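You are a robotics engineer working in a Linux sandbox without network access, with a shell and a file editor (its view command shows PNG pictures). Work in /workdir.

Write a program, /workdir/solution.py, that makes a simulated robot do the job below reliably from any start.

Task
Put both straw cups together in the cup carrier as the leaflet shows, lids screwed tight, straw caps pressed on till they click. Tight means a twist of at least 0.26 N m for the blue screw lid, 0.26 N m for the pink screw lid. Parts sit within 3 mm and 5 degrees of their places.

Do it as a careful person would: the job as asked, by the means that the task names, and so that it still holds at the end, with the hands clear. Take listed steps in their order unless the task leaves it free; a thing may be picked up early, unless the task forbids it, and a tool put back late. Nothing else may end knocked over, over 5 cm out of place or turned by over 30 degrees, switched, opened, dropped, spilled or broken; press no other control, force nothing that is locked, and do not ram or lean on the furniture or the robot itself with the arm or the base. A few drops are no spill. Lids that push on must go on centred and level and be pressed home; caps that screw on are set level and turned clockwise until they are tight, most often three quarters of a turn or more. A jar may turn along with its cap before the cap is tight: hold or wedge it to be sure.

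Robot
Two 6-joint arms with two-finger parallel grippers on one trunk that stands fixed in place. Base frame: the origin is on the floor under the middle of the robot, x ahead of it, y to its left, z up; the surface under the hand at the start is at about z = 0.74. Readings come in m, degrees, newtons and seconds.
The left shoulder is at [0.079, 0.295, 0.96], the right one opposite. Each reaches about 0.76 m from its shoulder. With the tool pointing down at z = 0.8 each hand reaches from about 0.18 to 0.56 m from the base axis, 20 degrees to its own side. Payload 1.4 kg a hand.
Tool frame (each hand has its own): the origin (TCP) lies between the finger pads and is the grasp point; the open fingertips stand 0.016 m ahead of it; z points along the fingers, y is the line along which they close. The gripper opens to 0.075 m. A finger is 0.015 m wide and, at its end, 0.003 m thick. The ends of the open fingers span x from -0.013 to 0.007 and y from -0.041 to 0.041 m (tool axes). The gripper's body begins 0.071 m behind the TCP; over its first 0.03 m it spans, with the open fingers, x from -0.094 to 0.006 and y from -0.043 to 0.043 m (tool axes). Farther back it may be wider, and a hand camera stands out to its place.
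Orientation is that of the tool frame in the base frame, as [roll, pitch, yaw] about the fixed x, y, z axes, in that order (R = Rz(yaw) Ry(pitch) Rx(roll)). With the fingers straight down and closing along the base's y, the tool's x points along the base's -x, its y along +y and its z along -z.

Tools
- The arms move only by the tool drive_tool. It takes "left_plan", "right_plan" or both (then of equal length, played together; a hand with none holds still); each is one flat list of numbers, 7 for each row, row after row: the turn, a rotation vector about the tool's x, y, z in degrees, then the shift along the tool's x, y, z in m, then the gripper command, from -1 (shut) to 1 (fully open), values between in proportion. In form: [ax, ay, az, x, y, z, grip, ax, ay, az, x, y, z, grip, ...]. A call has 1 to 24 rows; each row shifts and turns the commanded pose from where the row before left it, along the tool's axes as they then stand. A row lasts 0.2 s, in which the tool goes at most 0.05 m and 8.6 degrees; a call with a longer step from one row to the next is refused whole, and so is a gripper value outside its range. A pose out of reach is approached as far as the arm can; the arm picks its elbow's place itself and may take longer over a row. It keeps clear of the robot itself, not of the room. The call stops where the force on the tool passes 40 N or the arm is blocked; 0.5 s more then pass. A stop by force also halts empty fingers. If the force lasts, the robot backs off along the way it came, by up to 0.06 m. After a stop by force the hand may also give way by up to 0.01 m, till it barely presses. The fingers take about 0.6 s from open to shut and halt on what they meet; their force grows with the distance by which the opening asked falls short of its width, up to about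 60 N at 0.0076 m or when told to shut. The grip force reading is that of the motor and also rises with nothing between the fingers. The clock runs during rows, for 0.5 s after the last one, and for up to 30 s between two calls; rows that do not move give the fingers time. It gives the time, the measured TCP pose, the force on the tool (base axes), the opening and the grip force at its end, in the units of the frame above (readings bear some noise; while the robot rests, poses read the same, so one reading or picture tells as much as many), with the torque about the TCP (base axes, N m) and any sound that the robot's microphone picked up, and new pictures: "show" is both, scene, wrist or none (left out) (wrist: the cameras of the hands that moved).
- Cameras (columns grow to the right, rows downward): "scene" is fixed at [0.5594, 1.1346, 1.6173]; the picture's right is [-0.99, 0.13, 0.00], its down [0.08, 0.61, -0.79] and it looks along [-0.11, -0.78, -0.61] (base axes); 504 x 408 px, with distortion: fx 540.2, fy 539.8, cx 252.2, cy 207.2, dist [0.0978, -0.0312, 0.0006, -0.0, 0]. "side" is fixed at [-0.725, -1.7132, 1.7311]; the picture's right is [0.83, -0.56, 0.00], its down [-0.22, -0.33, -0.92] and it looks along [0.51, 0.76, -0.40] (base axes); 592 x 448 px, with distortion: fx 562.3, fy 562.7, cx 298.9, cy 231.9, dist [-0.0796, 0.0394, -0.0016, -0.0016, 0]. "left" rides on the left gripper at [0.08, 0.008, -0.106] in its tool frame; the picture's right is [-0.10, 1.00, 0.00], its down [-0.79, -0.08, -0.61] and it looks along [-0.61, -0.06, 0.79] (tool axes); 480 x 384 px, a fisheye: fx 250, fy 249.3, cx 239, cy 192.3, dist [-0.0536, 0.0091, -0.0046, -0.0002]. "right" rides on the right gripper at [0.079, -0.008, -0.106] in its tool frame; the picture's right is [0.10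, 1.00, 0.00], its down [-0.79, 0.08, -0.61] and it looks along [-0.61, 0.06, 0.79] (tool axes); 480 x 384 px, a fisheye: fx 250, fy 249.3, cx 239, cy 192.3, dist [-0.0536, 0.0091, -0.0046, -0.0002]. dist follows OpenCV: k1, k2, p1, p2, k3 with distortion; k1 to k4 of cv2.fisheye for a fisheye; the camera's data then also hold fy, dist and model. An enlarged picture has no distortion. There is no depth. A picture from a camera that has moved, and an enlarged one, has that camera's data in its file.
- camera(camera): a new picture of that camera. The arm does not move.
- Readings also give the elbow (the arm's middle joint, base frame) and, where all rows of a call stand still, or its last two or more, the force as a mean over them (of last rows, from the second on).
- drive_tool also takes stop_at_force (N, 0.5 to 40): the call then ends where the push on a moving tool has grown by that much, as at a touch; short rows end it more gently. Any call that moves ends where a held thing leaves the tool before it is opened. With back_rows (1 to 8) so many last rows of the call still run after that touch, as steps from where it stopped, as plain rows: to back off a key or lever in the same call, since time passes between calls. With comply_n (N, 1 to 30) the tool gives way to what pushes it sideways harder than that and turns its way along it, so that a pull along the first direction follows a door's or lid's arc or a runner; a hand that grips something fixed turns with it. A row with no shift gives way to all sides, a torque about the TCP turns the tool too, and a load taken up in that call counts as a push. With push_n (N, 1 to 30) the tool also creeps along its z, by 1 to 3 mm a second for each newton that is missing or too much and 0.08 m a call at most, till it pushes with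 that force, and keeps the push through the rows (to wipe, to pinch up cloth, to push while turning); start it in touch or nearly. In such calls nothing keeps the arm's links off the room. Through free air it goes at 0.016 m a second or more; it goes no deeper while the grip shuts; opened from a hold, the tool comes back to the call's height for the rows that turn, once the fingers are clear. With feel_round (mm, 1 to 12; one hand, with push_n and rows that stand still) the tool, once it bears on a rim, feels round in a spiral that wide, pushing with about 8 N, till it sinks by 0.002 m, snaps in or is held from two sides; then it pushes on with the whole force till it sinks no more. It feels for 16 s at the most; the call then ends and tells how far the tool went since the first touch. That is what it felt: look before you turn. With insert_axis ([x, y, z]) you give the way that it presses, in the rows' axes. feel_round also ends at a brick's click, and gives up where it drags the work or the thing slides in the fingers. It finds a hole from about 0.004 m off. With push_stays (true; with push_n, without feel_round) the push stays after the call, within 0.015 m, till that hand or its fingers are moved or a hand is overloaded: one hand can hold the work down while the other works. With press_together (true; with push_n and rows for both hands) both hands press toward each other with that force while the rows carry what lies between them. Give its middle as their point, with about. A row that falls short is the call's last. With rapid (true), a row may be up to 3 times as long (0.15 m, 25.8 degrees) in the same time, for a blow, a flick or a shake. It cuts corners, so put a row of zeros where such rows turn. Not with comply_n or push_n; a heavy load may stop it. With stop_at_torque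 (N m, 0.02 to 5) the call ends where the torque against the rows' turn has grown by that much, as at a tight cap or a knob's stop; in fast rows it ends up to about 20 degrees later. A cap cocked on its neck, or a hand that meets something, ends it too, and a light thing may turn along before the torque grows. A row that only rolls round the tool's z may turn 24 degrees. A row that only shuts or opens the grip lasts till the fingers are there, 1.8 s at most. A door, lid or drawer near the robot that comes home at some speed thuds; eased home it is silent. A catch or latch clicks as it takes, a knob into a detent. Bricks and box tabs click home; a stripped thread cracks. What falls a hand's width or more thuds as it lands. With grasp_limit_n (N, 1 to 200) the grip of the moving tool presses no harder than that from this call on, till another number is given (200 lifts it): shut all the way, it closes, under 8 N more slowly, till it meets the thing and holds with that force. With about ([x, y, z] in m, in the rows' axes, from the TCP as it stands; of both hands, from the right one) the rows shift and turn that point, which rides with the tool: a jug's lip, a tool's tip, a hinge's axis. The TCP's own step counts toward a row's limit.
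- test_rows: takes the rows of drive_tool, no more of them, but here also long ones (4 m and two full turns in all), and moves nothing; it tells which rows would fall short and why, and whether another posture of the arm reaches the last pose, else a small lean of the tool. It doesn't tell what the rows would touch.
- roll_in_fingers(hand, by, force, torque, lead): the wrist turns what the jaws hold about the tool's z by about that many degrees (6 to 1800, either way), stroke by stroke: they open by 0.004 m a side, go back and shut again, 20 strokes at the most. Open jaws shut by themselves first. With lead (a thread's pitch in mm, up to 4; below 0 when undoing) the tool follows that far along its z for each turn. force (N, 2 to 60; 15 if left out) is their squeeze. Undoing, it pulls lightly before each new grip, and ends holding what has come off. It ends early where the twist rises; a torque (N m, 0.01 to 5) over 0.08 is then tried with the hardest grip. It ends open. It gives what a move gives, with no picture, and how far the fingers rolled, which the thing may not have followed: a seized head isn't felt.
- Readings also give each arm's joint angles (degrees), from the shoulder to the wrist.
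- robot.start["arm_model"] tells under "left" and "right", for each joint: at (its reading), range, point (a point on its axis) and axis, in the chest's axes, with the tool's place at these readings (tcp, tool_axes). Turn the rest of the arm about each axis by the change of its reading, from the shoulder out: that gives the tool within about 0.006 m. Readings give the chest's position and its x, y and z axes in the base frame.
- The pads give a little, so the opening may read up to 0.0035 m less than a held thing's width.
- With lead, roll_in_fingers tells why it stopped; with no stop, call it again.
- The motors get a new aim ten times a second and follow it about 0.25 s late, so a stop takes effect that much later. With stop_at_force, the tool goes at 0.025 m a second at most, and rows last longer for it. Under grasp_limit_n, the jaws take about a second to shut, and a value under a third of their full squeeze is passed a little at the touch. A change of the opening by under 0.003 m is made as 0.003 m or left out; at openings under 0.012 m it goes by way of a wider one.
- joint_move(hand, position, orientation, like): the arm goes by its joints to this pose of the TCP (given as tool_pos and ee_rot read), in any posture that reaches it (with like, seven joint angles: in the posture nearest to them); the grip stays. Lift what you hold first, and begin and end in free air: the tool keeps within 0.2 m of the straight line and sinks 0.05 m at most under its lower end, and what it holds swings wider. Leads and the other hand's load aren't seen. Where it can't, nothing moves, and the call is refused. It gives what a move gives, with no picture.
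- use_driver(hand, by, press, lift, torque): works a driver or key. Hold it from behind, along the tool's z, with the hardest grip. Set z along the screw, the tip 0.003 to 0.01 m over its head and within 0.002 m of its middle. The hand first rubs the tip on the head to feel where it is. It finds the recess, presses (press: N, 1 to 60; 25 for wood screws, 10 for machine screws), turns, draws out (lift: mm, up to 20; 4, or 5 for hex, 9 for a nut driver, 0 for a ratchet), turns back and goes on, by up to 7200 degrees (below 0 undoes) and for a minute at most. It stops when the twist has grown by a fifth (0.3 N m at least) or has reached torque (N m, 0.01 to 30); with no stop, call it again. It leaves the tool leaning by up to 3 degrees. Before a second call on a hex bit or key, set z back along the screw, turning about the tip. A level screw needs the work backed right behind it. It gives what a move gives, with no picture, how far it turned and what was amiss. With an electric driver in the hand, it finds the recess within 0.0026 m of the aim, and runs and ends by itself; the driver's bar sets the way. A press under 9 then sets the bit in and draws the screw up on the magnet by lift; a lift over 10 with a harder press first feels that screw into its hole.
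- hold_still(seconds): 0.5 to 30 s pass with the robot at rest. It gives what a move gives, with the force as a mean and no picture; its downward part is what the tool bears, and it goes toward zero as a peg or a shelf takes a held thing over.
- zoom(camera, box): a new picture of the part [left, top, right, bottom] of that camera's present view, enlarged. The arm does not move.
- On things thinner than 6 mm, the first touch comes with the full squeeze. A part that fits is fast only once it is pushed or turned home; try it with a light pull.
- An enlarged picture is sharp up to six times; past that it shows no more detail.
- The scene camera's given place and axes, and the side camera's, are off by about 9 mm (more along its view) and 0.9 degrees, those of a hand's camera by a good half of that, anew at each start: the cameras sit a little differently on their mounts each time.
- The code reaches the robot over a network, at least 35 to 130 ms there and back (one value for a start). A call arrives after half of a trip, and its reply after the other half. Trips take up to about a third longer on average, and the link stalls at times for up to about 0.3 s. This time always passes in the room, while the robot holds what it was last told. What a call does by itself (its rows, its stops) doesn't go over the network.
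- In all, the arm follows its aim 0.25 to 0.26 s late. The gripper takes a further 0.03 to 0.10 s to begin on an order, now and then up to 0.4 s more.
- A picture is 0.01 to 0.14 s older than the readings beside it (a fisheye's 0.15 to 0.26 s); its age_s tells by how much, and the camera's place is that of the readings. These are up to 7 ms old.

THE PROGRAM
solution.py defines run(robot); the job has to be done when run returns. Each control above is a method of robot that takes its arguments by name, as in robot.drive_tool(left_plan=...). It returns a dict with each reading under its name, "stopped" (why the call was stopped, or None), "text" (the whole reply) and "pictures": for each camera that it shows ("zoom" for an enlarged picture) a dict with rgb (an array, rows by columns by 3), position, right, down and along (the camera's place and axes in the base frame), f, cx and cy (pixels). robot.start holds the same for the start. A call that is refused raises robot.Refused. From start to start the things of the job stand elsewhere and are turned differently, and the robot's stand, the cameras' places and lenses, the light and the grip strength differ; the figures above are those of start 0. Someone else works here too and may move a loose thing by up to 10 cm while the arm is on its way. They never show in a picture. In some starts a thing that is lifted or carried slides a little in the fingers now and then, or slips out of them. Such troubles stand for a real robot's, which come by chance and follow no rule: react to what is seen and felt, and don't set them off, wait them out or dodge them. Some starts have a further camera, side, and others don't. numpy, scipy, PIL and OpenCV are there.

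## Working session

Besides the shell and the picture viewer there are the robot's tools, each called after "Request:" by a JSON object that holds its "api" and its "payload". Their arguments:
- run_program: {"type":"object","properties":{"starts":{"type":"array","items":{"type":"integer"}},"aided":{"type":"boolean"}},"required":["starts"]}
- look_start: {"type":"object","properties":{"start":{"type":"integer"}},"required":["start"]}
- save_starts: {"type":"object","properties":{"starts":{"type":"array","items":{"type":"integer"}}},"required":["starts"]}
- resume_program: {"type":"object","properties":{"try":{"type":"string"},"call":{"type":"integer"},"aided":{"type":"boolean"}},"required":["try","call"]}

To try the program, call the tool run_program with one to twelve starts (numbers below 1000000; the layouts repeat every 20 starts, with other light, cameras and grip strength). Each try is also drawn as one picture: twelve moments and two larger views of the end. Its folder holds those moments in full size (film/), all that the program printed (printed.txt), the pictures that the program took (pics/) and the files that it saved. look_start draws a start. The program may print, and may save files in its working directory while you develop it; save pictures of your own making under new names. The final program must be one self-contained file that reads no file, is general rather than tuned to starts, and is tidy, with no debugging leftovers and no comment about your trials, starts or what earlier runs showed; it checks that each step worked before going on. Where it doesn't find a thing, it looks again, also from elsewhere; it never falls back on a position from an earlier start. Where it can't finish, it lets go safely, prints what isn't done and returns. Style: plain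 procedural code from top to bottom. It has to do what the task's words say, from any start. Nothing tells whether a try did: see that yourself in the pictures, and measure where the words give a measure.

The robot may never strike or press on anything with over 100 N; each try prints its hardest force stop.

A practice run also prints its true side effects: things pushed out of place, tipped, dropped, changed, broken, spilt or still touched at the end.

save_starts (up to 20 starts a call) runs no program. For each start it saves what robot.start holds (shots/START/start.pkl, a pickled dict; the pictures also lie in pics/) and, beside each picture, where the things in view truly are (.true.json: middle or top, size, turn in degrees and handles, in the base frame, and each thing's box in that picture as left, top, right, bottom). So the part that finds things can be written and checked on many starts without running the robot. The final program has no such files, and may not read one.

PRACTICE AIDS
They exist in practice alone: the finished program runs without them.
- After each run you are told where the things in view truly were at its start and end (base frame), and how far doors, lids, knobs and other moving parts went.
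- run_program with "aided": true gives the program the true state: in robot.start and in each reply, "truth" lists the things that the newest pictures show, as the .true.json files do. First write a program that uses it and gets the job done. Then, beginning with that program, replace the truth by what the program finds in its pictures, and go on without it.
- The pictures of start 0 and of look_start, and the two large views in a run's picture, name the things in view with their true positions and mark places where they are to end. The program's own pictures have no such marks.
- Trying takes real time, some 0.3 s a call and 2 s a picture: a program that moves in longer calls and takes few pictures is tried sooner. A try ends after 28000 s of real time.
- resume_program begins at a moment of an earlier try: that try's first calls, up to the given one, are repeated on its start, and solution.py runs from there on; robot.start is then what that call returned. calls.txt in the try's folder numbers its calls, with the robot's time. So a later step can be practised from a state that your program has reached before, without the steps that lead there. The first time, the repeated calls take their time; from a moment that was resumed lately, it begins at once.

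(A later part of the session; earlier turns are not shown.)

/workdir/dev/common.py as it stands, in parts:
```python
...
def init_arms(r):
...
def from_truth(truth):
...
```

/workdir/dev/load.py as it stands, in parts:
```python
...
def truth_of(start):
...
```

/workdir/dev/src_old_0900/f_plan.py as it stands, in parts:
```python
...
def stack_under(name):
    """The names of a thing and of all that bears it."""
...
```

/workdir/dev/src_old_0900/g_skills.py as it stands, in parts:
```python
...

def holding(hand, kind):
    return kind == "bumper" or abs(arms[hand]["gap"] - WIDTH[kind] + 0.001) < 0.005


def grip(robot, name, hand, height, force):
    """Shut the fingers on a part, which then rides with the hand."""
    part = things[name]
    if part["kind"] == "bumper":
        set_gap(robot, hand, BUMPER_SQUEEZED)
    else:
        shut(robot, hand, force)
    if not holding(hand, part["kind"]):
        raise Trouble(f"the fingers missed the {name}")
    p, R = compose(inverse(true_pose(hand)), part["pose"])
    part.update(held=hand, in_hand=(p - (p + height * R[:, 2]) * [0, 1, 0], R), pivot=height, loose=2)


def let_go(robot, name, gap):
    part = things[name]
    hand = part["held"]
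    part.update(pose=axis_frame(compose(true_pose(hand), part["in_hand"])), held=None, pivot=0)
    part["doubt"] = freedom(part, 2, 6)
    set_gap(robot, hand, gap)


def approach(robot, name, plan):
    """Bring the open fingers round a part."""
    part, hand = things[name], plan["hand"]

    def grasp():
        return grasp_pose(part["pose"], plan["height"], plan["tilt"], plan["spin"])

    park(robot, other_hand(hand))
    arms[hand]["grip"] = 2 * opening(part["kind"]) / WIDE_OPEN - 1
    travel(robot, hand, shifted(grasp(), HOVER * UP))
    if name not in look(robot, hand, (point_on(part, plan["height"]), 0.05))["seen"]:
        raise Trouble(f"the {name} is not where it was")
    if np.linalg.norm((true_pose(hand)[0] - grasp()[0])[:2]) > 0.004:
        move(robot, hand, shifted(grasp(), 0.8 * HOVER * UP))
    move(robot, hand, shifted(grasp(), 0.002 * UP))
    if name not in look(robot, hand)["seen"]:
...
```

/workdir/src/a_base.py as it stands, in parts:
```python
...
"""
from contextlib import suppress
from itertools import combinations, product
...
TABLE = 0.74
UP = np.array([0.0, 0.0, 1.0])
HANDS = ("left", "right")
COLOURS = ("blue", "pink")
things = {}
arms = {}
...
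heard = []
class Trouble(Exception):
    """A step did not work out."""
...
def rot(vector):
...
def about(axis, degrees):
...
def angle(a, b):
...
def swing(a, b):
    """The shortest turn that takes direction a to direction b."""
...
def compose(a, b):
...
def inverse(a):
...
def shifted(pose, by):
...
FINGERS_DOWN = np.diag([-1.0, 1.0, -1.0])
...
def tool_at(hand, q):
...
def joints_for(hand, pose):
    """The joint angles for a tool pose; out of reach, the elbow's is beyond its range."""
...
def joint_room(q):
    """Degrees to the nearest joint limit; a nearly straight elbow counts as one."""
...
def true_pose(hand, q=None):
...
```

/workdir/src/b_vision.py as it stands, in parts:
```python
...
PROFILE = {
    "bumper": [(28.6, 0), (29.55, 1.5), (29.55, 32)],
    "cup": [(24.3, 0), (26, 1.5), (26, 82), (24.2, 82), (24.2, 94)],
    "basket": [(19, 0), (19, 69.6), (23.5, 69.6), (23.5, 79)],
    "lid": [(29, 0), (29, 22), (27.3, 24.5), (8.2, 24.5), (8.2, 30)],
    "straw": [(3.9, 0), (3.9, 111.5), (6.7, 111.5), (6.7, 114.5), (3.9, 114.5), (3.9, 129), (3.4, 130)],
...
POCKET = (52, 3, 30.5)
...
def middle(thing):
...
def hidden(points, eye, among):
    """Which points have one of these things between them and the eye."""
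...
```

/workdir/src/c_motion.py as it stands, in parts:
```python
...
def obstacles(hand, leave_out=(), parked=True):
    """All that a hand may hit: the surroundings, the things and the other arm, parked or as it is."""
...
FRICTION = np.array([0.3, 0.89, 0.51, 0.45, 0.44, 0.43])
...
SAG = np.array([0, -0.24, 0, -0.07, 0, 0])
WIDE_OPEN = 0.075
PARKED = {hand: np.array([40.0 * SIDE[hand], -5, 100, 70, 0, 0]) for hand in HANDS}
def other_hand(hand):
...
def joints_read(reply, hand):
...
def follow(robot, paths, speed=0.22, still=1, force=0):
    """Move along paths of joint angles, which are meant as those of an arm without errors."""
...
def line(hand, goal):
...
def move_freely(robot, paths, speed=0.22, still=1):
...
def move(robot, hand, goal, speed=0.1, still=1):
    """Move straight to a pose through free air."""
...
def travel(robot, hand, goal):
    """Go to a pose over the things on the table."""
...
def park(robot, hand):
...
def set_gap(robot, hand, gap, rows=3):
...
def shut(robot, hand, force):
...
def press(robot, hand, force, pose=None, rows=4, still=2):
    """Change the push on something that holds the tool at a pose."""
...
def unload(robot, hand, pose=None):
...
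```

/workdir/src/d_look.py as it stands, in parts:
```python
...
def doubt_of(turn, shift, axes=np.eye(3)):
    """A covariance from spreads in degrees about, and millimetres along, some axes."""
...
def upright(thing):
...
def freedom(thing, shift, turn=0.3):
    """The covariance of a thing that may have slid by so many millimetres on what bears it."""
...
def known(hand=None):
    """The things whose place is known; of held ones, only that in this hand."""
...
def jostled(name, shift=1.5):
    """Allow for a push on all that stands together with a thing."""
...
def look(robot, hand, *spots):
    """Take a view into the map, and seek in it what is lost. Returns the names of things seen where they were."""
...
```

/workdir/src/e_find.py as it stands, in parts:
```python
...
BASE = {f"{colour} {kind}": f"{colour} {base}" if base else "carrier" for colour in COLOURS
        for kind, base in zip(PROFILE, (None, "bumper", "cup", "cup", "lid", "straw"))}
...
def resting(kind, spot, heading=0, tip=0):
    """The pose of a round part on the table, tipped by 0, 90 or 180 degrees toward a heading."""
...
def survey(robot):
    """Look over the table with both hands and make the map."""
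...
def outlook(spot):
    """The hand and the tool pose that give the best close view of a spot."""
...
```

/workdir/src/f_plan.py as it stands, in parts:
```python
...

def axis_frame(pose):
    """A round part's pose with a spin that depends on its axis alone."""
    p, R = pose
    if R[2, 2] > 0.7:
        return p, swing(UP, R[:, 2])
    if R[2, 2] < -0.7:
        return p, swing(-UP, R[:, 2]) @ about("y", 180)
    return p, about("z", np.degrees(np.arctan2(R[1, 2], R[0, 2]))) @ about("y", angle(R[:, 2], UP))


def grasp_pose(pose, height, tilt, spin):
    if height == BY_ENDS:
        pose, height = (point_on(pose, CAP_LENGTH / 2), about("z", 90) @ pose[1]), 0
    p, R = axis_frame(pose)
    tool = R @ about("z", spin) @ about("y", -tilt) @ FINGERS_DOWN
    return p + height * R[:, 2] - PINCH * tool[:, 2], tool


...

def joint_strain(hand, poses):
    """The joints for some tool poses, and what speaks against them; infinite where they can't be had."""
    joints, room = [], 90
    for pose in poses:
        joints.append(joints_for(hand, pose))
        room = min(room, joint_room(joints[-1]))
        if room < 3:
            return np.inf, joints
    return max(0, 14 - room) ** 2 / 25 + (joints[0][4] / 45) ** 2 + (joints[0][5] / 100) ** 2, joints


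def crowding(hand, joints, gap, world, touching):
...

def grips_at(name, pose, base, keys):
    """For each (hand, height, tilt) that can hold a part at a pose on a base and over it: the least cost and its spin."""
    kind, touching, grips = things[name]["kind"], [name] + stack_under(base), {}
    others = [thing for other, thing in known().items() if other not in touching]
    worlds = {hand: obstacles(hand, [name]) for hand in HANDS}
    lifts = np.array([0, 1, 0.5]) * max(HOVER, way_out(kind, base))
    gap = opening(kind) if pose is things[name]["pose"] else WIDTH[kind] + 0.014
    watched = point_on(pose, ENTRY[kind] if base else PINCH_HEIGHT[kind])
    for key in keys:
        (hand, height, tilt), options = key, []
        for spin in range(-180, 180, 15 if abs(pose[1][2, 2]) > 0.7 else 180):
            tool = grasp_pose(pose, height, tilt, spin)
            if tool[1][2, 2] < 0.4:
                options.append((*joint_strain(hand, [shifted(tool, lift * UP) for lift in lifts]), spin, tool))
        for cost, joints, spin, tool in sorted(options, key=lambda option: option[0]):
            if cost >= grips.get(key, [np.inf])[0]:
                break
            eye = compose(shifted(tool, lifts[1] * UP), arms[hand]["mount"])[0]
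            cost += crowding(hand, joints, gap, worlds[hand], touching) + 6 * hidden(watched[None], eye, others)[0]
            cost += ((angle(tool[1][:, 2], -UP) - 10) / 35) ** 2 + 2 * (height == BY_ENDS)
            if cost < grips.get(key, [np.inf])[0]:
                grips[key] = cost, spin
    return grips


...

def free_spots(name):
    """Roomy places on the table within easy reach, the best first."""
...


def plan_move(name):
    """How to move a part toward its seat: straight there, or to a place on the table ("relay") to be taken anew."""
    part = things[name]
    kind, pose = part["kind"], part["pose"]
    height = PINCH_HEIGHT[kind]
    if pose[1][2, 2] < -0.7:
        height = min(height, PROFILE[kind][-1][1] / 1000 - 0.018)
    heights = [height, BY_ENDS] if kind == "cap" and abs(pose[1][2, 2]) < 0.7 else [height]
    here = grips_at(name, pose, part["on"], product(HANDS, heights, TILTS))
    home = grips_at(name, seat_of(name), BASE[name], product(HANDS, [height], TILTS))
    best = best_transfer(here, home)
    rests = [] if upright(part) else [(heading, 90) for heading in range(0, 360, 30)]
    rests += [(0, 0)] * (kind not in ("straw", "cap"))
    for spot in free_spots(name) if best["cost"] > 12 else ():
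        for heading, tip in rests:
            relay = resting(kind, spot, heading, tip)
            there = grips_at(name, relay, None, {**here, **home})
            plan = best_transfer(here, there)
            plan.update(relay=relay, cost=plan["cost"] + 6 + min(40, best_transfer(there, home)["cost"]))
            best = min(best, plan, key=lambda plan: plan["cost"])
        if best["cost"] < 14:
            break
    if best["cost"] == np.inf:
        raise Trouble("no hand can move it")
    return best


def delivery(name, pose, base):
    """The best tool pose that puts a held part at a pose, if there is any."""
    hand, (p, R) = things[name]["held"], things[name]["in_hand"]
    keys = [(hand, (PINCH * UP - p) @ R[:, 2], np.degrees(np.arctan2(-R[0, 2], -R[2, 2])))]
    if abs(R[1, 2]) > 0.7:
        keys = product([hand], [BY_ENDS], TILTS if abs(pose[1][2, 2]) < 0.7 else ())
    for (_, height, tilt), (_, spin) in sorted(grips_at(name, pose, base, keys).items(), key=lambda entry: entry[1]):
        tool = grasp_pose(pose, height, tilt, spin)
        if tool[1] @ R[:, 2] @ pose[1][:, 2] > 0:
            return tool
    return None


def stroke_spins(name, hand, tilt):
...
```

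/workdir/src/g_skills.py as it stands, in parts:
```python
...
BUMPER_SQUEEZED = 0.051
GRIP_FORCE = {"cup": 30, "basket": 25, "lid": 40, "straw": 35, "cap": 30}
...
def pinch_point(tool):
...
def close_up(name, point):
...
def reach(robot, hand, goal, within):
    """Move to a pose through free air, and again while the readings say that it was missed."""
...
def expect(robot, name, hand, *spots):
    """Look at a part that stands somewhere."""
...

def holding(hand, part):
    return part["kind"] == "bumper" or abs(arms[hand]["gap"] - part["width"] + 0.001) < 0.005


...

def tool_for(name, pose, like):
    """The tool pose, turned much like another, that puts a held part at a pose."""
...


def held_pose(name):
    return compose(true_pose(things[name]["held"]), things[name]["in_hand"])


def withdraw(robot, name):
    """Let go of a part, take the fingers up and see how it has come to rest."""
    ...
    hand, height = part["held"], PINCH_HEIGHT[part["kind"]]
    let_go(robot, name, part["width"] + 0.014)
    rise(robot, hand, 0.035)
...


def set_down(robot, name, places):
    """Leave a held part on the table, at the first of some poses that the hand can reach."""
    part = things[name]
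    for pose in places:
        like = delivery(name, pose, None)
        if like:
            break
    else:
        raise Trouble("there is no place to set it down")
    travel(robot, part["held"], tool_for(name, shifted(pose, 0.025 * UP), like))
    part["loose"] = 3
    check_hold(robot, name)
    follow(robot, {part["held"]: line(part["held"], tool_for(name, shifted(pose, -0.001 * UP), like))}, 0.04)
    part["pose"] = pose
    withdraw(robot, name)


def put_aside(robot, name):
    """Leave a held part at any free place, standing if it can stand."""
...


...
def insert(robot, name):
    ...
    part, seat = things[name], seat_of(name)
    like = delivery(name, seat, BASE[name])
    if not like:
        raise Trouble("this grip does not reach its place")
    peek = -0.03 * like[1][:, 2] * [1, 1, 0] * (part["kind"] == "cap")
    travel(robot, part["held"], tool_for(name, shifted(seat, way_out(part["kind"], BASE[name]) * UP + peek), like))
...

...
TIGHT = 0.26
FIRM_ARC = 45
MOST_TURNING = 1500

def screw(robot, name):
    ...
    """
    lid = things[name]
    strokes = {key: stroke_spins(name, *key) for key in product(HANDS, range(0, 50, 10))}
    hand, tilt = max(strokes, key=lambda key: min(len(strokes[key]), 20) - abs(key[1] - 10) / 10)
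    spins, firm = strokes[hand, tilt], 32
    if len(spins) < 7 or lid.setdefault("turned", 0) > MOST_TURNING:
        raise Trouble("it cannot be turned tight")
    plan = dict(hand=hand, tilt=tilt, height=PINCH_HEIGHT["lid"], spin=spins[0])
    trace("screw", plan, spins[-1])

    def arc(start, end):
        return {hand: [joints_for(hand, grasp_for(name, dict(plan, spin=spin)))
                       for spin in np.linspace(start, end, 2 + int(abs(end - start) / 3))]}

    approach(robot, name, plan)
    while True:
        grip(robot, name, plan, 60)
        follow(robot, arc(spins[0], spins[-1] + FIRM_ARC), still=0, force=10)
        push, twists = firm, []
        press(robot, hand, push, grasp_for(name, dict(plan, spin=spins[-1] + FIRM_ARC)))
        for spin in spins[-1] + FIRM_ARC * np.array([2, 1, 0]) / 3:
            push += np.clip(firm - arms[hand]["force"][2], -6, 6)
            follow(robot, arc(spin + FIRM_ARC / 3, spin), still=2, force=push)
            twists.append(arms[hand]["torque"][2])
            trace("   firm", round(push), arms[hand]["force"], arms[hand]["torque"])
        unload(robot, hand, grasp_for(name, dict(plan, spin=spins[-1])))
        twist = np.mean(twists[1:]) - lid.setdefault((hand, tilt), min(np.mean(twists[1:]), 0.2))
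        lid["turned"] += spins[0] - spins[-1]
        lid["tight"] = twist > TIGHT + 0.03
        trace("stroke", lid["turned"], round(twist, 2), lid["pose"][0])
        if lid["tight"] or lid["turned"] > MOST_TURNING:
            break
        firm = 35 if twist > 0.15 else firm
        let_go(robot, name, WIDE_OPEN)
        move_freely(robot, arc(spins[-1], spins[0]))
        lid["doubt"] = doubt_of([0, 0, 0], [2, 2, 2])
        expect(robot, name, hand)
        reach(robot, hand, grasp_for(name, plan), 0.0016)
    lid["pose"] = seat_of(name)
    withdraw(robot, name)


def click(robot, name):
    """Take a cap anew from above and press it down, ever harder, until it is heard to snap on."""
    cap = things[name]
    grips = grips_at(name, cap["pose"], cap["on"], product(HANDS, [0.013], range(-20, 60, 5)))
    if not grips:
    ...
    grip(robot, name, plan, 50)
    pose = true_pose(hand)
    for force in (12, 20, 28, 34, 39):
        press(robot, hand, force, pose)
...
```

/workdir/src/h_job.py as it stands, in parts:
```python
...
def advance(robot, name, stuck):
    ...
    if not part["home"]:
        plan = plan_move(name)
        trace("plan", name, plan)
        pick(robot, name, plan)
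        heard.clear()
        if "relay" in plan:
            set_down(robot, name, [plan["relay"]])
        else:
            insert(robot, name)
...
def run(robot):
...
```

```bash
cd /workdir; python3 - <<'E'
def sub(path, old, new):
    s=open(path).read(); assert s.count(old)==1,(path,old,s.count(old)); open(path,'w').write(s.replace(old,new))
s=open('src/f_plan.py').read()
free=s[s.index('def free_spots'):s.index('def plan_move')]
axis=s[s.index('def axis_frame'):s.index('def grasp_pose')]
strain=s[s.index('def joint_strain'):s.index('def grips_at')]
new='''# ---------------------------------------------------------------- choosing grips
# A part is pinched across its axis at some height, a little ahead of the TCP. Tilt is the angle
# between the fingers and that axis, spin the turn about it. A lying cap that can't be reached so
# is pinched askew, and laid down elsewhere.

Grip = namedtuple("Grip", "hand height tilt skew", defaults=[0])

PINCH = 0.009
PINCH_HEIGHT = {"bumper": 0.025, "cup": 0.066, "basket": 0.075, "lid": 0.012, "straw": 0.1245, "cap": 0.011}
WIDTH = {"bumper": 0.059, "cup": 0.052, "basket": 0.047, "lid": 0.058, "straw": 0.008, "cap": 0.018}
# How high a part's foot sits over that of the part it goes on, and how far above that it meets the opening.
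SEAT = {"bumper": 0.005, "cup": 0.004, "basket": 0.0244, "lid": 0.082, "straw": -0.054, "cap": 0.1145}
ENTRY = {"bumper": 0.0116, "cup": 0.028, "basket": 0.0696, "lid": 0.0215, "straw": 0.084, "cap": 0.0155}
HOVER = 0.04
TILTS = range(-180, 180, 5)
SKEW_COST = {0: 0, 90: 3, 30: 8, 60: 8, 120: 8, 150: 8}


def point_on(pose, height):
    return pose[0] + height * pose[1][:, 2]


def seat_of(name):
    """The pose that a part has when it is home on its base."""
    kind, (p, R) = things[name]["kind"], things[BASE[name]]["pose"]
    if kind == "bumper":
        across = POCKET[0] * (-1 if things[name]["colour"] == "blue" else 1)
        p = p + R @ [across / 1000, POCKET[1] / 1000, 0]
    return p + SEAT[kind] * UP, np.eye(3)


def way_out(kind, base):
    """How far a part must be lifted to be clear of what it rests on."""
    return ENTRY[kind] + 0.015 if base not in (None, "stand") else 0.05 if base else 0.03


def axis_frame(R):
    """A round part's orientation with a spin that depends on its axis alone."""
    if R[2, 2] > 0.7:
        return swing(UP, R[:, 2])
    if R[2, 2] < -0.7:
        return swing(-UP, R[:, 2]) @ about("y", 180)
    return about("z", np.degrees(np.arctan2(R[1, 2], R[0, 2]))) @ about("y", angle(R[:, 2], UP))


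def grasp_pose(pose, grip, spin):
    """The tool pose for a grip on a part, with the fingertips kept off the table."""
    R = about("z", grip.skew) @ axis_frame(pose[1]) @ about("z", spin) @ about("y", -grip.tilt) @ FINGERS_DOWN
    p = point_on(pose, grip.height) - PINCH * R[:, 2]
    return p + max(0, TABLE + 0.001 - p[2] - 0.0155 * R[2, 2] + 0.006 * abs(R[2, 0])) * UP, R


def opening(kind, skew=0):
    return min(WIDE_OPEN, WIDTH[kind] + (0.027 if skew else 0.018))


'''+strain+'''def grips_at(name, pose, base, grips):
    """For each of the grips that can hold a part at a pose on a base, and over it: the least cost and its spin."""
    kind, touching, best = things[name]["kind"], [name] + stack_under(base), {}
    others = [thing for other, thing in known().items() if other not in touching]
    worlds = {hand: obstacles(hand, [name]) for hand in HANDS}
    lifts = np.array([0, 1, 0.5]) * max(HOVER, way_out(kind, base))
    watched = point_on(pose, ENTRY[kind] if base else PINCH_HEIGHT[kind])
    for grip in grips:
        hand, options = grip.hand, []
        for spin in range(-180, 180, 15 if abs(pose[1][2, 2]) > 0.7 else 180):
            tool = grasp_pose(pose, grip, spin)
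            if tool[1][2, 2] < 0.4:
                options.append((*joint_strain(hand, [shifted(tool, lift * UP) for lift in lifts]), spin, tool))
        for cost, joints, spin, tool in sorted(options, key=lambda option: option[0]):
            if cost >= best.get(grip, [np.inf])[0]:
                break
            eye = compose(shifted(tool, lifts[1] * UP), arms[hand]["mount"])[0]
            cost += crowding(hand, joints, opening(kind, grip.skew), worlds[hand], touching)
            cost += 6 * hidden(watched[None], eye, others)[0] + ((angle(tool[1][:, 2], -UP) - 10) / 35) ** 2
            if cost < best.get(grip, [np.inf])[0]:
                best[grip] = cost, spin
    return best


def best_transfer(here, there):
    """The cost of the cheapest grip that serves at two places, and that grip; infinite if there is none."""
    return min([(here[grip][0] + there[grip][0] + SKEW_COST[grip.skew], grip) for grip in here if grip in there],
               default=(np.inf, None))


'''+free+'''def plan_move(name):
    """The grip and spin with which to pick a part, and where to lay it down first if that grip can't take it home."""
    part = things[name]
    kind, pose = part["kind"], part["pose"]
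    height = PINCH_HEIGHT[kind]
    if pose[1][2, 2] < -0.7:
        height = min(height, PROFILE[kind][-1][1] / 1000 - 0.018)
    grips = [Grip(hand, height, tilt) for hand in HANDS for tilt in TILTS]
    here, home = grips_at(name, pose, part["on"], grips), grips_at(name, seat_of(name), BASE[name], grips)
    (cost, grip), relay = best_transfer(here, home), None
    if cost > 12:
        if kind == "cap" and abs(pose[1][2, 2]) < 0.7:
            here.update(grips_at(name, pose, part["on"], [g._replace(skew=skew) for g in grips for skew in SKEW_COST if skew]))
        grips = sorted(here, key=lambda g: here[g][0] + SKEW_COST[g.skew])[:25] + list(home)
        rests = [] if upright(part) else [(heading, 90) for heading in range(0, 360, 30)]
        rests += [(0, 0)] * (kind not in ("straw", "cap"))
        for spot in free_spots(name):
            for rest in rests:
                place = resting(kind, spot, *rest)
                there = grips_at(name, place, None, set(grips))
                first, candidate = best_transfer(here, there)
                total = first + 6 + min(40, best_transfer(there, home)[0])
                if total < cost:
                    cost, grip, relay = total, candidate, place
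            if relay and cost < 14 + here[grip][0] + SKEW_COST[grip.skew]:
                break
    if cost == np.inf:
        raise Trouble("no hand can move it")
    trace("plan", name, round(cost, 1), grip, here[grip][1], relay and relay[0])
    return grip, here[grip][1], relay


def stroke_spins(name, grip):
    """The spins, in clockwise order, of the longest stroke that a grip can give a lid."""
    world, free, runs = obstacles(grip.hand, [name]), {}, [[]]
    for spin in range(0, 360, 10):
        cost, joints = joint_strain(grip.hand, [grasp_pose(things[name]["pose"], grip, spin)])
        free[spin] = (cost < np.inf and joint_room(joints[0]) > 7
                      and crowding(grip.hand, joints, WIDE_OPEN, world, stack_under(name)) < 5)
    for spin in range(720, 0, -10):
        runs += [runs.pop() + [spin]] if free[spin % 360] else [[]]
    return max(runs, key=len)


'''
open('src/f_plan.py','w').write(new)
sub('src/a_base.py','from contextlib','from collections import namedtuple\nfrom contextlib')
P='src/g_skills.py'
s=open(P).read()
a=s.index('def holding'); b=s.index('def tool_for')
s=s[:a]+'''def holding(hand, kind):
    return kind == "bumper" or arms[hand]["gap"] > WIDTH[kind] - 0.0055


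def pinch(robot, name, grip, force):
    """Shut the fingers on a part, which then rides with the hand."""
    part, hand = things[name], grip.hand
    if part["kind"] == "bumper":
        set_gap(robot, hand, BUMPER_SQUEEZED)
    else:
        shut(robot, hand, force)
    if not holding(hand, part["kind"]):
        part["lost"] = True
        raise Trouble("the fingers missed it")
    p, R = compose(inverse(true_pose(hand)), part["pose"])
    part.update(held=hand, grip=grip, in_hand=(p - point_on((p, R), grip.height) * [0, 1, 0], R), pivot=grip.height, loose=3)


def let_go(robot, name, gap):
    part = things[name]
    hand = part["held"]
    part.update(held=None, pivot=0, doubt=freedom(part, 2, 8))
    jostled(name)
    set_gap(robot, hand, gap)


def approach(robot, name, grip, spin):
    """Bring the open fingers round a part."""
    hand = grip.hand

    def over(height):
        return shifted(grasp_pose(things[name]["pose"], grip, spin), height * UP)

    park(robot, other_hand(hand))
    arms[hand]["grip"] = 2 * opening(things[name]["kind"], grip.skew) / WIDE_OPEN - 1
    travel(robot, hand, over(HOVER))
    expect(robot, name, hand, (pinch_point(over(0)), 0.05))
    if np.linalg.norm((true_pose(hand)[0] - over(0)[0])[:2]) > 0.004:
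        move(robot, hand, over(0.8 * HOVER))
    move(robot, hand, over(0.002))
    expect(robot, name, hand)
    reach(robot, hand, over(0), 0.0016)


def check_hold(robot, name, *spots):
    """Look at a held part and make sure that it is still there. Returns the names of the things seen."""
    part = things[name]
    hand, kind = part["held"], part["kind"]
    seen = look(robot, hand, *spots) if holding(hand, kind) else []
    if name not in seen and part["loose"] < 1 and holding(hand, kind):
        part["loose"] = 3
        seen = look(robot, hand, *spots)
    if not holding(hand, kind) or kind == "bumper" and name not in seen:
        part.update(pose=resting(kind, pinch_point(true_pose(hand))), lost=True)
        let_go(robot, name, opening(kind))
        raise Trouble("it has slipped out of the fingers")
    return seen


def held_pose(name):
    return compose(true_pose(things[name]["held"]), things[name]["in_hand"])


def pick(robot, name, grip, spin):
    """Grip a part and lift it clear."""
    part = things[name]
    approach(robot, name, grip, spin)
    pinch(robot, name, grip, GRIP_FORCE.get(part["kind"]))
    jostled(name)
    lift, part["on"] = way_out(part["kind"], part["on"]), None
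    move(robot, grip.hand, shifted(true_pose(grip.hand), lift * UP), 0.07)
    check_hold(robot, name, close_up(name, held_pose(name)[0]))


'''+s[b:]
s=s.replace('''def held_pose(name):
    return compose(true_pose(things[name]["held"]), things[name]["in_hand"])


def withdraw''','def withdraw')
s=s.replace('let_go(robot, name, part["width"] + 0.014)','let_go(robot, name, max(arms[hand]["gap"], WIDTH[part["kind"]]) + 0.014)')
a=s.index('def set_down'); b=s.index('def put_aside')
s=s[:a]+'''def set_down(robot, name, places):
    """Leave a held part on the table, at the first of some poses that the hand can reach."""
    part = things[name]
    hand, grip = part["held"], part["grip"]
    for pose in places:
        for _, spin in grips_at(name, pose, None, [grip]).values():
            travel(robot, hand, shifted(grasp_pose(pose, grip, spin), 0.025 * UP))
            check_hold(robot, name)
            follow(robot, {hand: line(hand, shifted(grasp_pose(pose, grip, spin), -0.001 * UP))}, 0.04)
            part["pose"] = pose
            withdraw(robot, name)
            return
    raise Trouble("there is no place to set it down")


'''+s[b:]
s=s.replace('''    like = delivery(name, seat, BASE[name])
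    if not like:
        raise Trouble("this grip does not reach its place")
''','''    axis = part["in_hand"][1][:, 2]
    grip = part["grip"]._replace(tilt=np.degrees(np.arctan2(-axis[0], -axis[2])))
    ways = {} if grip.skew else grips_at(name, seat, BASE[name], [grip])
    if not ways:
        raise Trouble("this grip does not reach its place")
    like = grasp_pose(seat, grip, ways[grip][1])
''')
a=s.index('    lid = things[name]\n'); b=s.index('def click')
s=s[:a]+'''    lid = things[name]
    grips = [Grip(hand, PINCH_HEIGHT["lid"], tilt) for hand in HANDS for tilt in range(0, 50, 10)]
    strokes = {grip: stroke_spins(name, grip) for grip in grips}
    grip = max(grips, key=lambda grip: min(len(strokes[grip]), 20) - abs(grip.tilt - 10) / 10)
    if len(strokes[grip]) < 7 or lid.setdefault("turned", 0) > MOST_TURNING:
        raise Trouble("it cannot be turned tight")
    hand, first, last, firm = grip.hand, strokes[grip][0], strokes[grip][-1], 32
    trace("screw", grip, first, last)

    def at(spin):
        return grasp_pose(lid["pose"], grip, spin)

    def arc(start, end):
        return {hand: [joints_for(hand, at(spin)) for spin in np.linspace(start, end, 2 + int(abs(end - start) / 3))]}

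    approach(robot, name, grip, first)
    while True:
        pinch(robot, name, grip, 60)
        follow(robot, arc(first, last + 45), still=0, force=10)
        push, twists = firm, []
        press(robot, hand, push, at(last + 45))
        for spin in (last + 30, last + 15, last):
            push += np.clip(firm - arms[hand]["force"][2], -6, 6)
            follow(robot, arc(spin + 15, spin), still=2, force=push)
            twists.append(arms[hand]["torque"][2])
            trace("   firm", round(push), arms[hand]["force"], arms[hand]["torque"])
        unload(robot, hand, at(last))
        twist = np.mean(twists[1:]) - lid.setdefault(grip, min(np.mean(twists[1:]), 0.2))
        lid.update(turned=lid["turned"] + first - last, tight=twist > TIGHT + 0.03)
        trace("stroke", lid["turned"], round(twist, 2), lid["pose"][0])
        if lid["tight"] or lid["turned"] > MOST_TURNING:
            break
        firm = 35 if twist > 0.15 else firm
        let_go(robot, name, WIDE_OPEN)
        move_freely(robot, arc(last, first))
        lid["doubt"] = doubt_of([0, 0, 0], [2, 2, 2])
        expect(robot, name, hand)
        reach(robot, hand, at(first), 0.0016)
    lid["pose"] = seat_of(name)
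    withdraw(robot, name)


'''+s[b:]
a=s.index('    grips = grips_at(name, cap'); b=s.index('    pose = true_pose(hand)\n    for force')
s=s[:a]+'''    ways = grips_at(name, cap["pose"], cap["on"], [Grip(hand, 0.013, tilt) for hand in HANDS for tilt in range(-20, 60, 5)])
    if not ways:
        raise Trouble("no hand can press it")
    grip = min(ways, key=lambda grip: ways[grip][0] + abs(grip.tilt - 5) / 5)
    hand = grip.hand
    trace("click", grip, ways[grip])
    approach(robot, name, grip, ways[grip][1])
    pinch(robot, name, grip, 50)
'''+s[b:]
s=s.replace('FIRM_ARC = 45\n','')
open(P,'w').write(s)
sub('src/h_job.py','''        plan = plan_move(name)
        trace("plan", name, plan)
        pick(robot, name, plan)
        heard.clear()
        if "relay" in plan:
            set_down(robot, name, [plan["relay"]])
''','''        grip, spin, relay = plan_move(name)
        pick(robot, name, grip, spin)
        heard.clear()
        if relay:
            set_down(robot, name, [relay])
''')
E
cat > dev/t19.py <<'E'
exec(open('/workdir/dev/load.py').read())
RAND='-r' in sys.argv; rng=np.random.default_rng(); COST=[0]
def trace(*a): COST[0]=a[2]
for s in [int(a) for a in sys.argv[1:] if a.isdigit()]:
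    r=pickle.load(open(f'/workdir/shots/{s}/start.pkl','rb')); init_arms(r)
    d=pickle.load(open(glob.glob(f'/workdir/runs/01[567]_start{s+20}/survey.pkl')[0],'rb')); things.update(from_truth(sorted(d['truth'],key=lambda t:-t['centre'][1])))
    for k,v in truth_of(s).items(): things.setdefault(k,v)
    for h in HANDS: arms[h]['q']=PARKED[h]
    out=[];t0=time.time()
    for kind in PROFILE:
        for i,c in enumerate(COLOURS):
            name=f'{c} {kind}'; txt=''
            if kind=='cap' and RAND: things[name]['pose']=resting('cap',middle(things[name]),rng.uniform(0,360),90)
            if kind=='cap' and not outlook(middle(things[name]))[0]: txt+='NOLOOK'
            for hop in range(3 if kind=='cap' or not RAND else 0):
                try: g,spin,relay=plan_move(name)
                except Trouble as e: txt+='NONE'; break
                txt+=f"{g.hand[0]}{g.tilt}{f's{g.skew}'*(g.skew>0)}/{COST[0]:.0f}"
                if not relay: break
                txt+='>'; things[name]['pose']=relay
            things[name].update(pose=seat_of(name),on=BASE[name])
            if txt: out.append(txt)
    print(s,' '.join(out),f'{time.time()-t0:.0f}s',flush=True)
E
export OMP_NUM_THREADS=1 OPENBLAS_NUM_THREADS=1; python3 dev/t19.py 5 12 14 2 7 3 11 13 9 > /tmp/b.txt 2>&1 &  python3 dev/t19.py -r 5 5 5 5 12 12 12 14 14 14 7 7 2 2 3 3 11 11; wait; cat /tmp/b.txt; tail -8 /tmp/a.txt
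```

```text
5 l-45/8 r-45s60/25>r55/4 4s
5 l130/13>l75/4 r-45s30/26>l55/4 6s
5 l130s90/15>l55/3 r-45s120/26>l55/3 6s
5 l-50s120/20>l65/3 r135s150/25>l55/3 6s
12 l55/4 r130/13>l70/4 5s
12 r60/4 r-50/4 2s
12 l-50/5 r120/11>l70/4 4s
14 l-45s60/25>l55/3 r-50/5 5s
14 l135/19>l75/4 r85/8 4s
14 r-55/16 r55/3 7s
7 l120/12>l70/3 r-50/4 5s
7 l125/11>l70/3 r65/5 5s
2 l110s90/13>r-50/4 r85/10 5s
2 l55/4 r115/10>l65/3 3s
3 l55/5 r70/4 2s
3 l-50/5 r60/4 2s
11 l-50/4 r70/4 3s
11 l120s90/14>l75/4 r55/3 6s
5 r10/0 r15/0 r-5/0 r10/0 l30/1 r10/0 l30/3 r5/2 r20/0 r25/0 l130s120/20>l55/3 r-45/7 28s
12 r10/0 r10/0 l35/1 r10/0 l20/0 r35/1 r15/2 r-10/2 r15/0 r15/0 l-50/5 r-60s90/14>l55/3 30s
14 r10/0 r10/0 l20/0 r30/1 l25/0 r10/0 r10/2 r10/2 r30/1 r25/1 r125/21>l65/3 r90/10 27s
2 r-10/0 r10/0 r30/1 r10/0 r10/0 r40/2 l20/3 r15/2 r35/1 r35/1 l110/10>l65/3 r-75/12 17s
7 l-25/1 r10/0 l10/0 r15/0 l10/0 r10/0 l10/2 r-5/2 l25/0 r30/1 l-55/11 r115/14>r75/6 19s
3 l15/0 l20/0 l45/2 r55/8 l25/0 r55/4 l20/3 l35/4 l45/2 l50/3 l105/10>l65/3 r95/6 17s
11 l45/2 r40/3 l45/2 r25/0 l10/0 r30/1 l20/3 r25/3 r55/4 r50/3 l115/10>l75/4 r-55/6 17s
13 l15/0 r10/0 l45/3 r10/0 r10/0 r25/0 l20/3 r20/3 l50/3 r45/2 l-70s90/12>l60/3 r55/4 16s
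9 r-10/0 r10/0 l15/0 r25/0 l30/1 r10/0 l20/3 r35/4 r45/2 r40/2 r-50/11 r60/3 16s
32 22.0s off [-1.43 -0.25] 0.4 med 0.7  caps 2 0
33 19.0s off [ 0.99 -3.52] -0.7 med 1.0  caps 2 1
34 23.0s off [3.83 3.29] 1.0 med 0.6  caps 180 169
35 18.0s off [ 3.35 -2.98] -0.8 med 0.8 blue cap:4 caps 178 5
36 23.5s off [6.93 1.14] 0.3 med 0.4  caps 1 1
37 21.2s off [1.5  9.15] 0.9 med 0.7 blue cup:3 blue cap:4 caps 176 0
38 22.8s off [-0.64  4.01] 0.6 med 0.7  caps 0 2
39 24.3s off [-10.42   7.24] 0.7 med 0.6  caps 1 2
```

```bash
cd /workdir; cat > dev/mock.py <<'E'
exec(open('/workdir/dev/load.py').read())
s=int(sys.argv[1]); r=pickle.load(open(f'/workdir/shots/{s}/start.pkl','rb'))
d=pickle.load(open(glob.glob(f'/workdir/runs/01[567]_start{s+20}/survey.pkl')[0],'rb'))
T=from_truth(sorted(d['truth'],key=lambda t:-t['centre'][1]))
for k,v in truth_of(s).items(): T.setdefault(k,v)
rng=np.random.default_rng(0); FAIL=float(sys.argv[2]) if len(sys.argv)>2 and sys.argv[2]!='-v' else 0
class R:
    class Refused(Exception): pass
    start=r; t=0; n=0; pics=0
    def __init__(s):
        s.q={h:joints_read(r,h) for h in HANDS}; s.cmd={h:tool_at(h,s.q[h]+SAG) for h in HANDS}; s.gap={h:.075 for h in HANDS}
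    def drive_tool(s,**k):
        out=dict(stopped=None,text='')
        for h in HANDS:
            rows=np.reshape(k.get(h+'_plan',[]),(-1,7)); F=0
            for row in rows:
                assert np.linalg.norm(row[:3])<=8.6 and np.linalg.norm(row[3:6])<=.05 and len(rows)<=24
                s.cmd[h]=compose(s.cmd[h],(row[3:6],rot(np.radians(row[:3])))); a=joints_for(h,s.cmd[h])-SAG
                s.q[h]=np.clip(s.q[h],a-FRICTION*1.1,a+FRICTION*1.1)
                s.gap[h]=(row[6]+1)/2*.075 if row[6]>-1 else WIDTH[CUR[0].split()[1]]-.001
            if len(rows): s.t+=.2*len(rows)+.5
            p,Rm=tool_at(h,s.q[h]); tq=.45 if 'lid' in CUR[0] and things[CUR[0]].get('turned',0)>300 else .05
            out.update({h+'_tool_pos':p,h+'_ee_rot':Rotation.from_matrix(Rm).as_euler('xyz',degrees=True),h+'_finger_gap':s.gap[h],h+'_ft_force':[0,0,30],h+'_torque':[0,0,tq]})
        if 'cap' in CUR[0] and things[CUR[0]]['held'] and things[CUR[0]]['on']: out['heard']='snap'
        if things and rng.random()<FAIL: out['stopped']='mock stop'
        s.n+=1; return out
CUR=['blue bumper']; _as=assemble
def assemble(robot,name):
    CUR[0]=name; ok=_as(robot,name); print(name,ok,f'{robot.t:.0f}s',robot.n,robot.pics); return ok
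def survey(robot): things.update(T)
def look(robot,hand,*spots):
    robot.pics+=1+len(spots)
    for t in things.values():
        t['lost']=False
        if t['held']: t['pose']=compose(true_pose(hand),t['in_hand'])
    return [n for n in things if rng.random()>=FAIL]
run(R())
E
export OMP_NUM_THREADS=1 OPENBLAS_NUM_THREADS=1; python3 dev/mock.py 5 -v 2>&1 | cut -c1-170 | tail -50; python3 dev/mock.py 14 0.03 2>&1 | tail -42
```

```text
plan blue straw 0.3 Grip(hand='right', height=0.1245, tilt=20, skew=0) 15 None
align blue straw [-2.19 -1.33 15.62] 0.1 in hand [ 42.55   0.02 125.96]
   nudge [-0.66 -0.24  3.12] [ 0.    0.    0.   -0.11  0.    0.06]
align blue straw [-0.09  0.    3.19] 0.2 in hand [ 42.55   0.02 125.96]
entering blue straw [-1.38 -0.65 -6.  ] [ 0  0 30]
entering blue straw [ -0.27  -0.06 -19.07] [ 0  0 30]
down blue straw [ 0.14  0.16 -0.74] [ 0  0 30]
STATE blue straw False
settled? blue straw [0. 0. 0.] 0.0
STATE blue straw True
blue straw True 340s 184 137
plan pink straw 0.4 Grip(hand='right', height=0.1245, tilt=25, skew=0) 0 None
align pink straw [-2.97 -1.4  14.69] 0.1 in hand [ 52.6   -0.   121.82]
align pink straw [-0.11 -0.07  4.51] 0.0 in hand [ 52.6   -0.   121.82]
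entering pink straw [-1.66 -0.47 -6.  ] [ 0  0 30]
entering pink straw [  0.01   0.01 -18.  ] [ 0  0 30]
down pink straw [0.62 0.18 0.2 ] [ 0  0 30]
STATE pink straw False
settled? pink straw [0. 0. 0.] 0.0
STATE pink straw True
pink straw True 360s 197 152
plan blue cap 19.8 Grip(hand='left', height=0.011, tilt=130, skew=120) 0 [0.4  0.09 0.75]
STATE blue cap False
plan blue cap 3.1 Grip(hand='left', height=0.011, tilt=55, skew=0) 0 None
align blue cap [-18.34  17.65  16.78] 0.2 in hand [ 8.55 -0.   15.9 ]
align blue cap [ 0.12 -0.14  5.07] 0.0 in hand [ 8.55 -0.   15.9 ]
entering blue cap [-0.34  0.31 -5.99] [ 0  0 30]
down blue cap [ 0.19 -0.2  -0.6 ] [ 0  0 30]
STATE blue cap False
settled? blue cap [0. 0. 0.] 0.0
click Grip(hand='right', height=0.013, tilt=10, skew=0) (0.23620256612967397, 30)
   press 12 [ 0  0 30]
STATE blue cap False
settled? blue cap [0. 0. 0.] 0.0
STATE blue cap True
blue cap True 423s 229 182
plan pink cap 7.2 Grip(hand='right', height=0.011, tilt=-45, skew=0) -180 None
align pink cap [ -1.76 -21.2   16.12] 0.2 in hand [-6.93  0.   17.45]
align pink cap [-0.12 -0.01  5.02] 0.1 in hand [-6.93  0.   17.45]
entering pink cap [-1.03  0.11 -5.66] [ 0  0 30]
down pink cap [ 0.09  0.01 -0.59] [ 0  0 30]
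STATE pink cap False
settled? pink cap [0. 0. 0.] 0.0
click Grip(hand='right', height=0.013, tilt=5, skew=0) (0.5003377311612215, 15)
   press 12 [ 0  0 30]
STATE pink cap False
settled? pink cap [0. 0. 0.] 0.0
STATE pink cap True
pink cap True 459s 249 202
Both cups are together.
blue bumper: it is not where it was
blue bumper: mock stop
blue bumper True 35s 24 25
pink bumper: mock stop
pink bumper True 59s 42 45
blue cup True 81s 54 58
pink cup: mock stop
pink cup True 106s 68 70
blue basket True 129s 81 85
pink basket True 153s 94 100
blue lid: mock stop
blue lid: mock stop
blue lid: mock stop
blue lid True 254s 148 118
pink lid: it is not where it was
pink lid: mock stop
pink lid: mock stop
pink lid: mock stop
pink lid: mock stop
pink lid: it is not where it was
pink lid True 433s 238 151
blue straw: mock stop
blue straw True 466s 258 169
pink straw: mock stop
pink straw True 499s 281 193
blue cap: mock stop
blue cap: this grip does not reach its place
blue cap: this grip does not reach its place
blue cap: mock stop
blue cap: mock stop
blue cap True 576s 324 228
pink cap True 614s 345 248
Both cups are together.
```

```bash
cd /workdir; ls; ls src dev runs; wc -l src/*.py; cat dev/mk.sh dev/final.sh
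```

```text
__pycache__
all.txt
dev
pics
runs
shots
solution.py
src
start0
v
dev:
ba.pkl
cam.py
common.py
e1.py
e10.py
e11.py
e12.py
e2.py
e3.py
e4.py
e5.py
e6.py
e7.py
e8.py
e9.py
final.sh
fit0.py
hook.py
kin.py
load.py
mk.sh
mock.py
mont.py
src_old_0900
stops.pkl
t1.py
t10.py
t11.py
t12.py
t13.py
t14.py
t15.py
t16.py
t17.py
t18.py
t19.py
t2.py
t20.py
t21.py
t22.py
t23.py
t24.py
t25.py
t26.py
t27.py
t28.py
t29.py
t3.py
t30.py
t4.py
t5.py
t6.py
t7.py
t8.py
t9.py
x.py

runs:
002_start5
003_start5
004_start5
005_start0
005_start1
005_start2
006_start5
007_start5
008_start5
009_start5
010_start5
011_start5
012_start5
013_start5
014_start3
014_start4
015_start20
015_start21
016_start22
016_start23
016_start24
016_start25
016_start26
016_start27
016_start28
016_start29
016_start30
016_start31
017_start32
017_start33
017_start34
017_start35
017_start36
017_start37
017_start38
017_start39

src:
a_base.py
b_vision.py
c_motion.py
d_look.py
e_find.py
f_plan.py
g_skills.py
h_job.py
  221 src/a_base.py
  410 src/b_vision.py
  290 src/c_motion.py
  168 src/d_look.py
  243 src/e_find.py
  161 src/f_plan.py
  365 src/g_skills.py
   90 src/h_job.py
 1948 total
#!/bin/bash
# dev build: mk.sh [experiment]
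cd /workdir; cat src/*.py dev/hook.py $1 > solution.py; echo "run = guarded(run)" >> solution.py; python3 -m py_compile solution.py
#!/bin/bash
cd /workdir; python3 - <<'P'
import glob,re
s=''.join(open(f).read() for f in sorted(glob.glob('src/*.py')))
s=re.sub(r'\n *if [^\n]*:\n *trace\([^\n]*(?=\n {4}\S)','',s) if False else s
s=''.join(l for l in s.splitlines(True) if not l.lstrip().startswith('trace(') and not l.rstrip().endswith('# dev'))
open('solution.py','w').write(s.rstrip('\n')+'\n')
P
python3 -m py_compile solution.py; python3 -m pyflakes solution.py 2>/dev/null; wc solution.py
```

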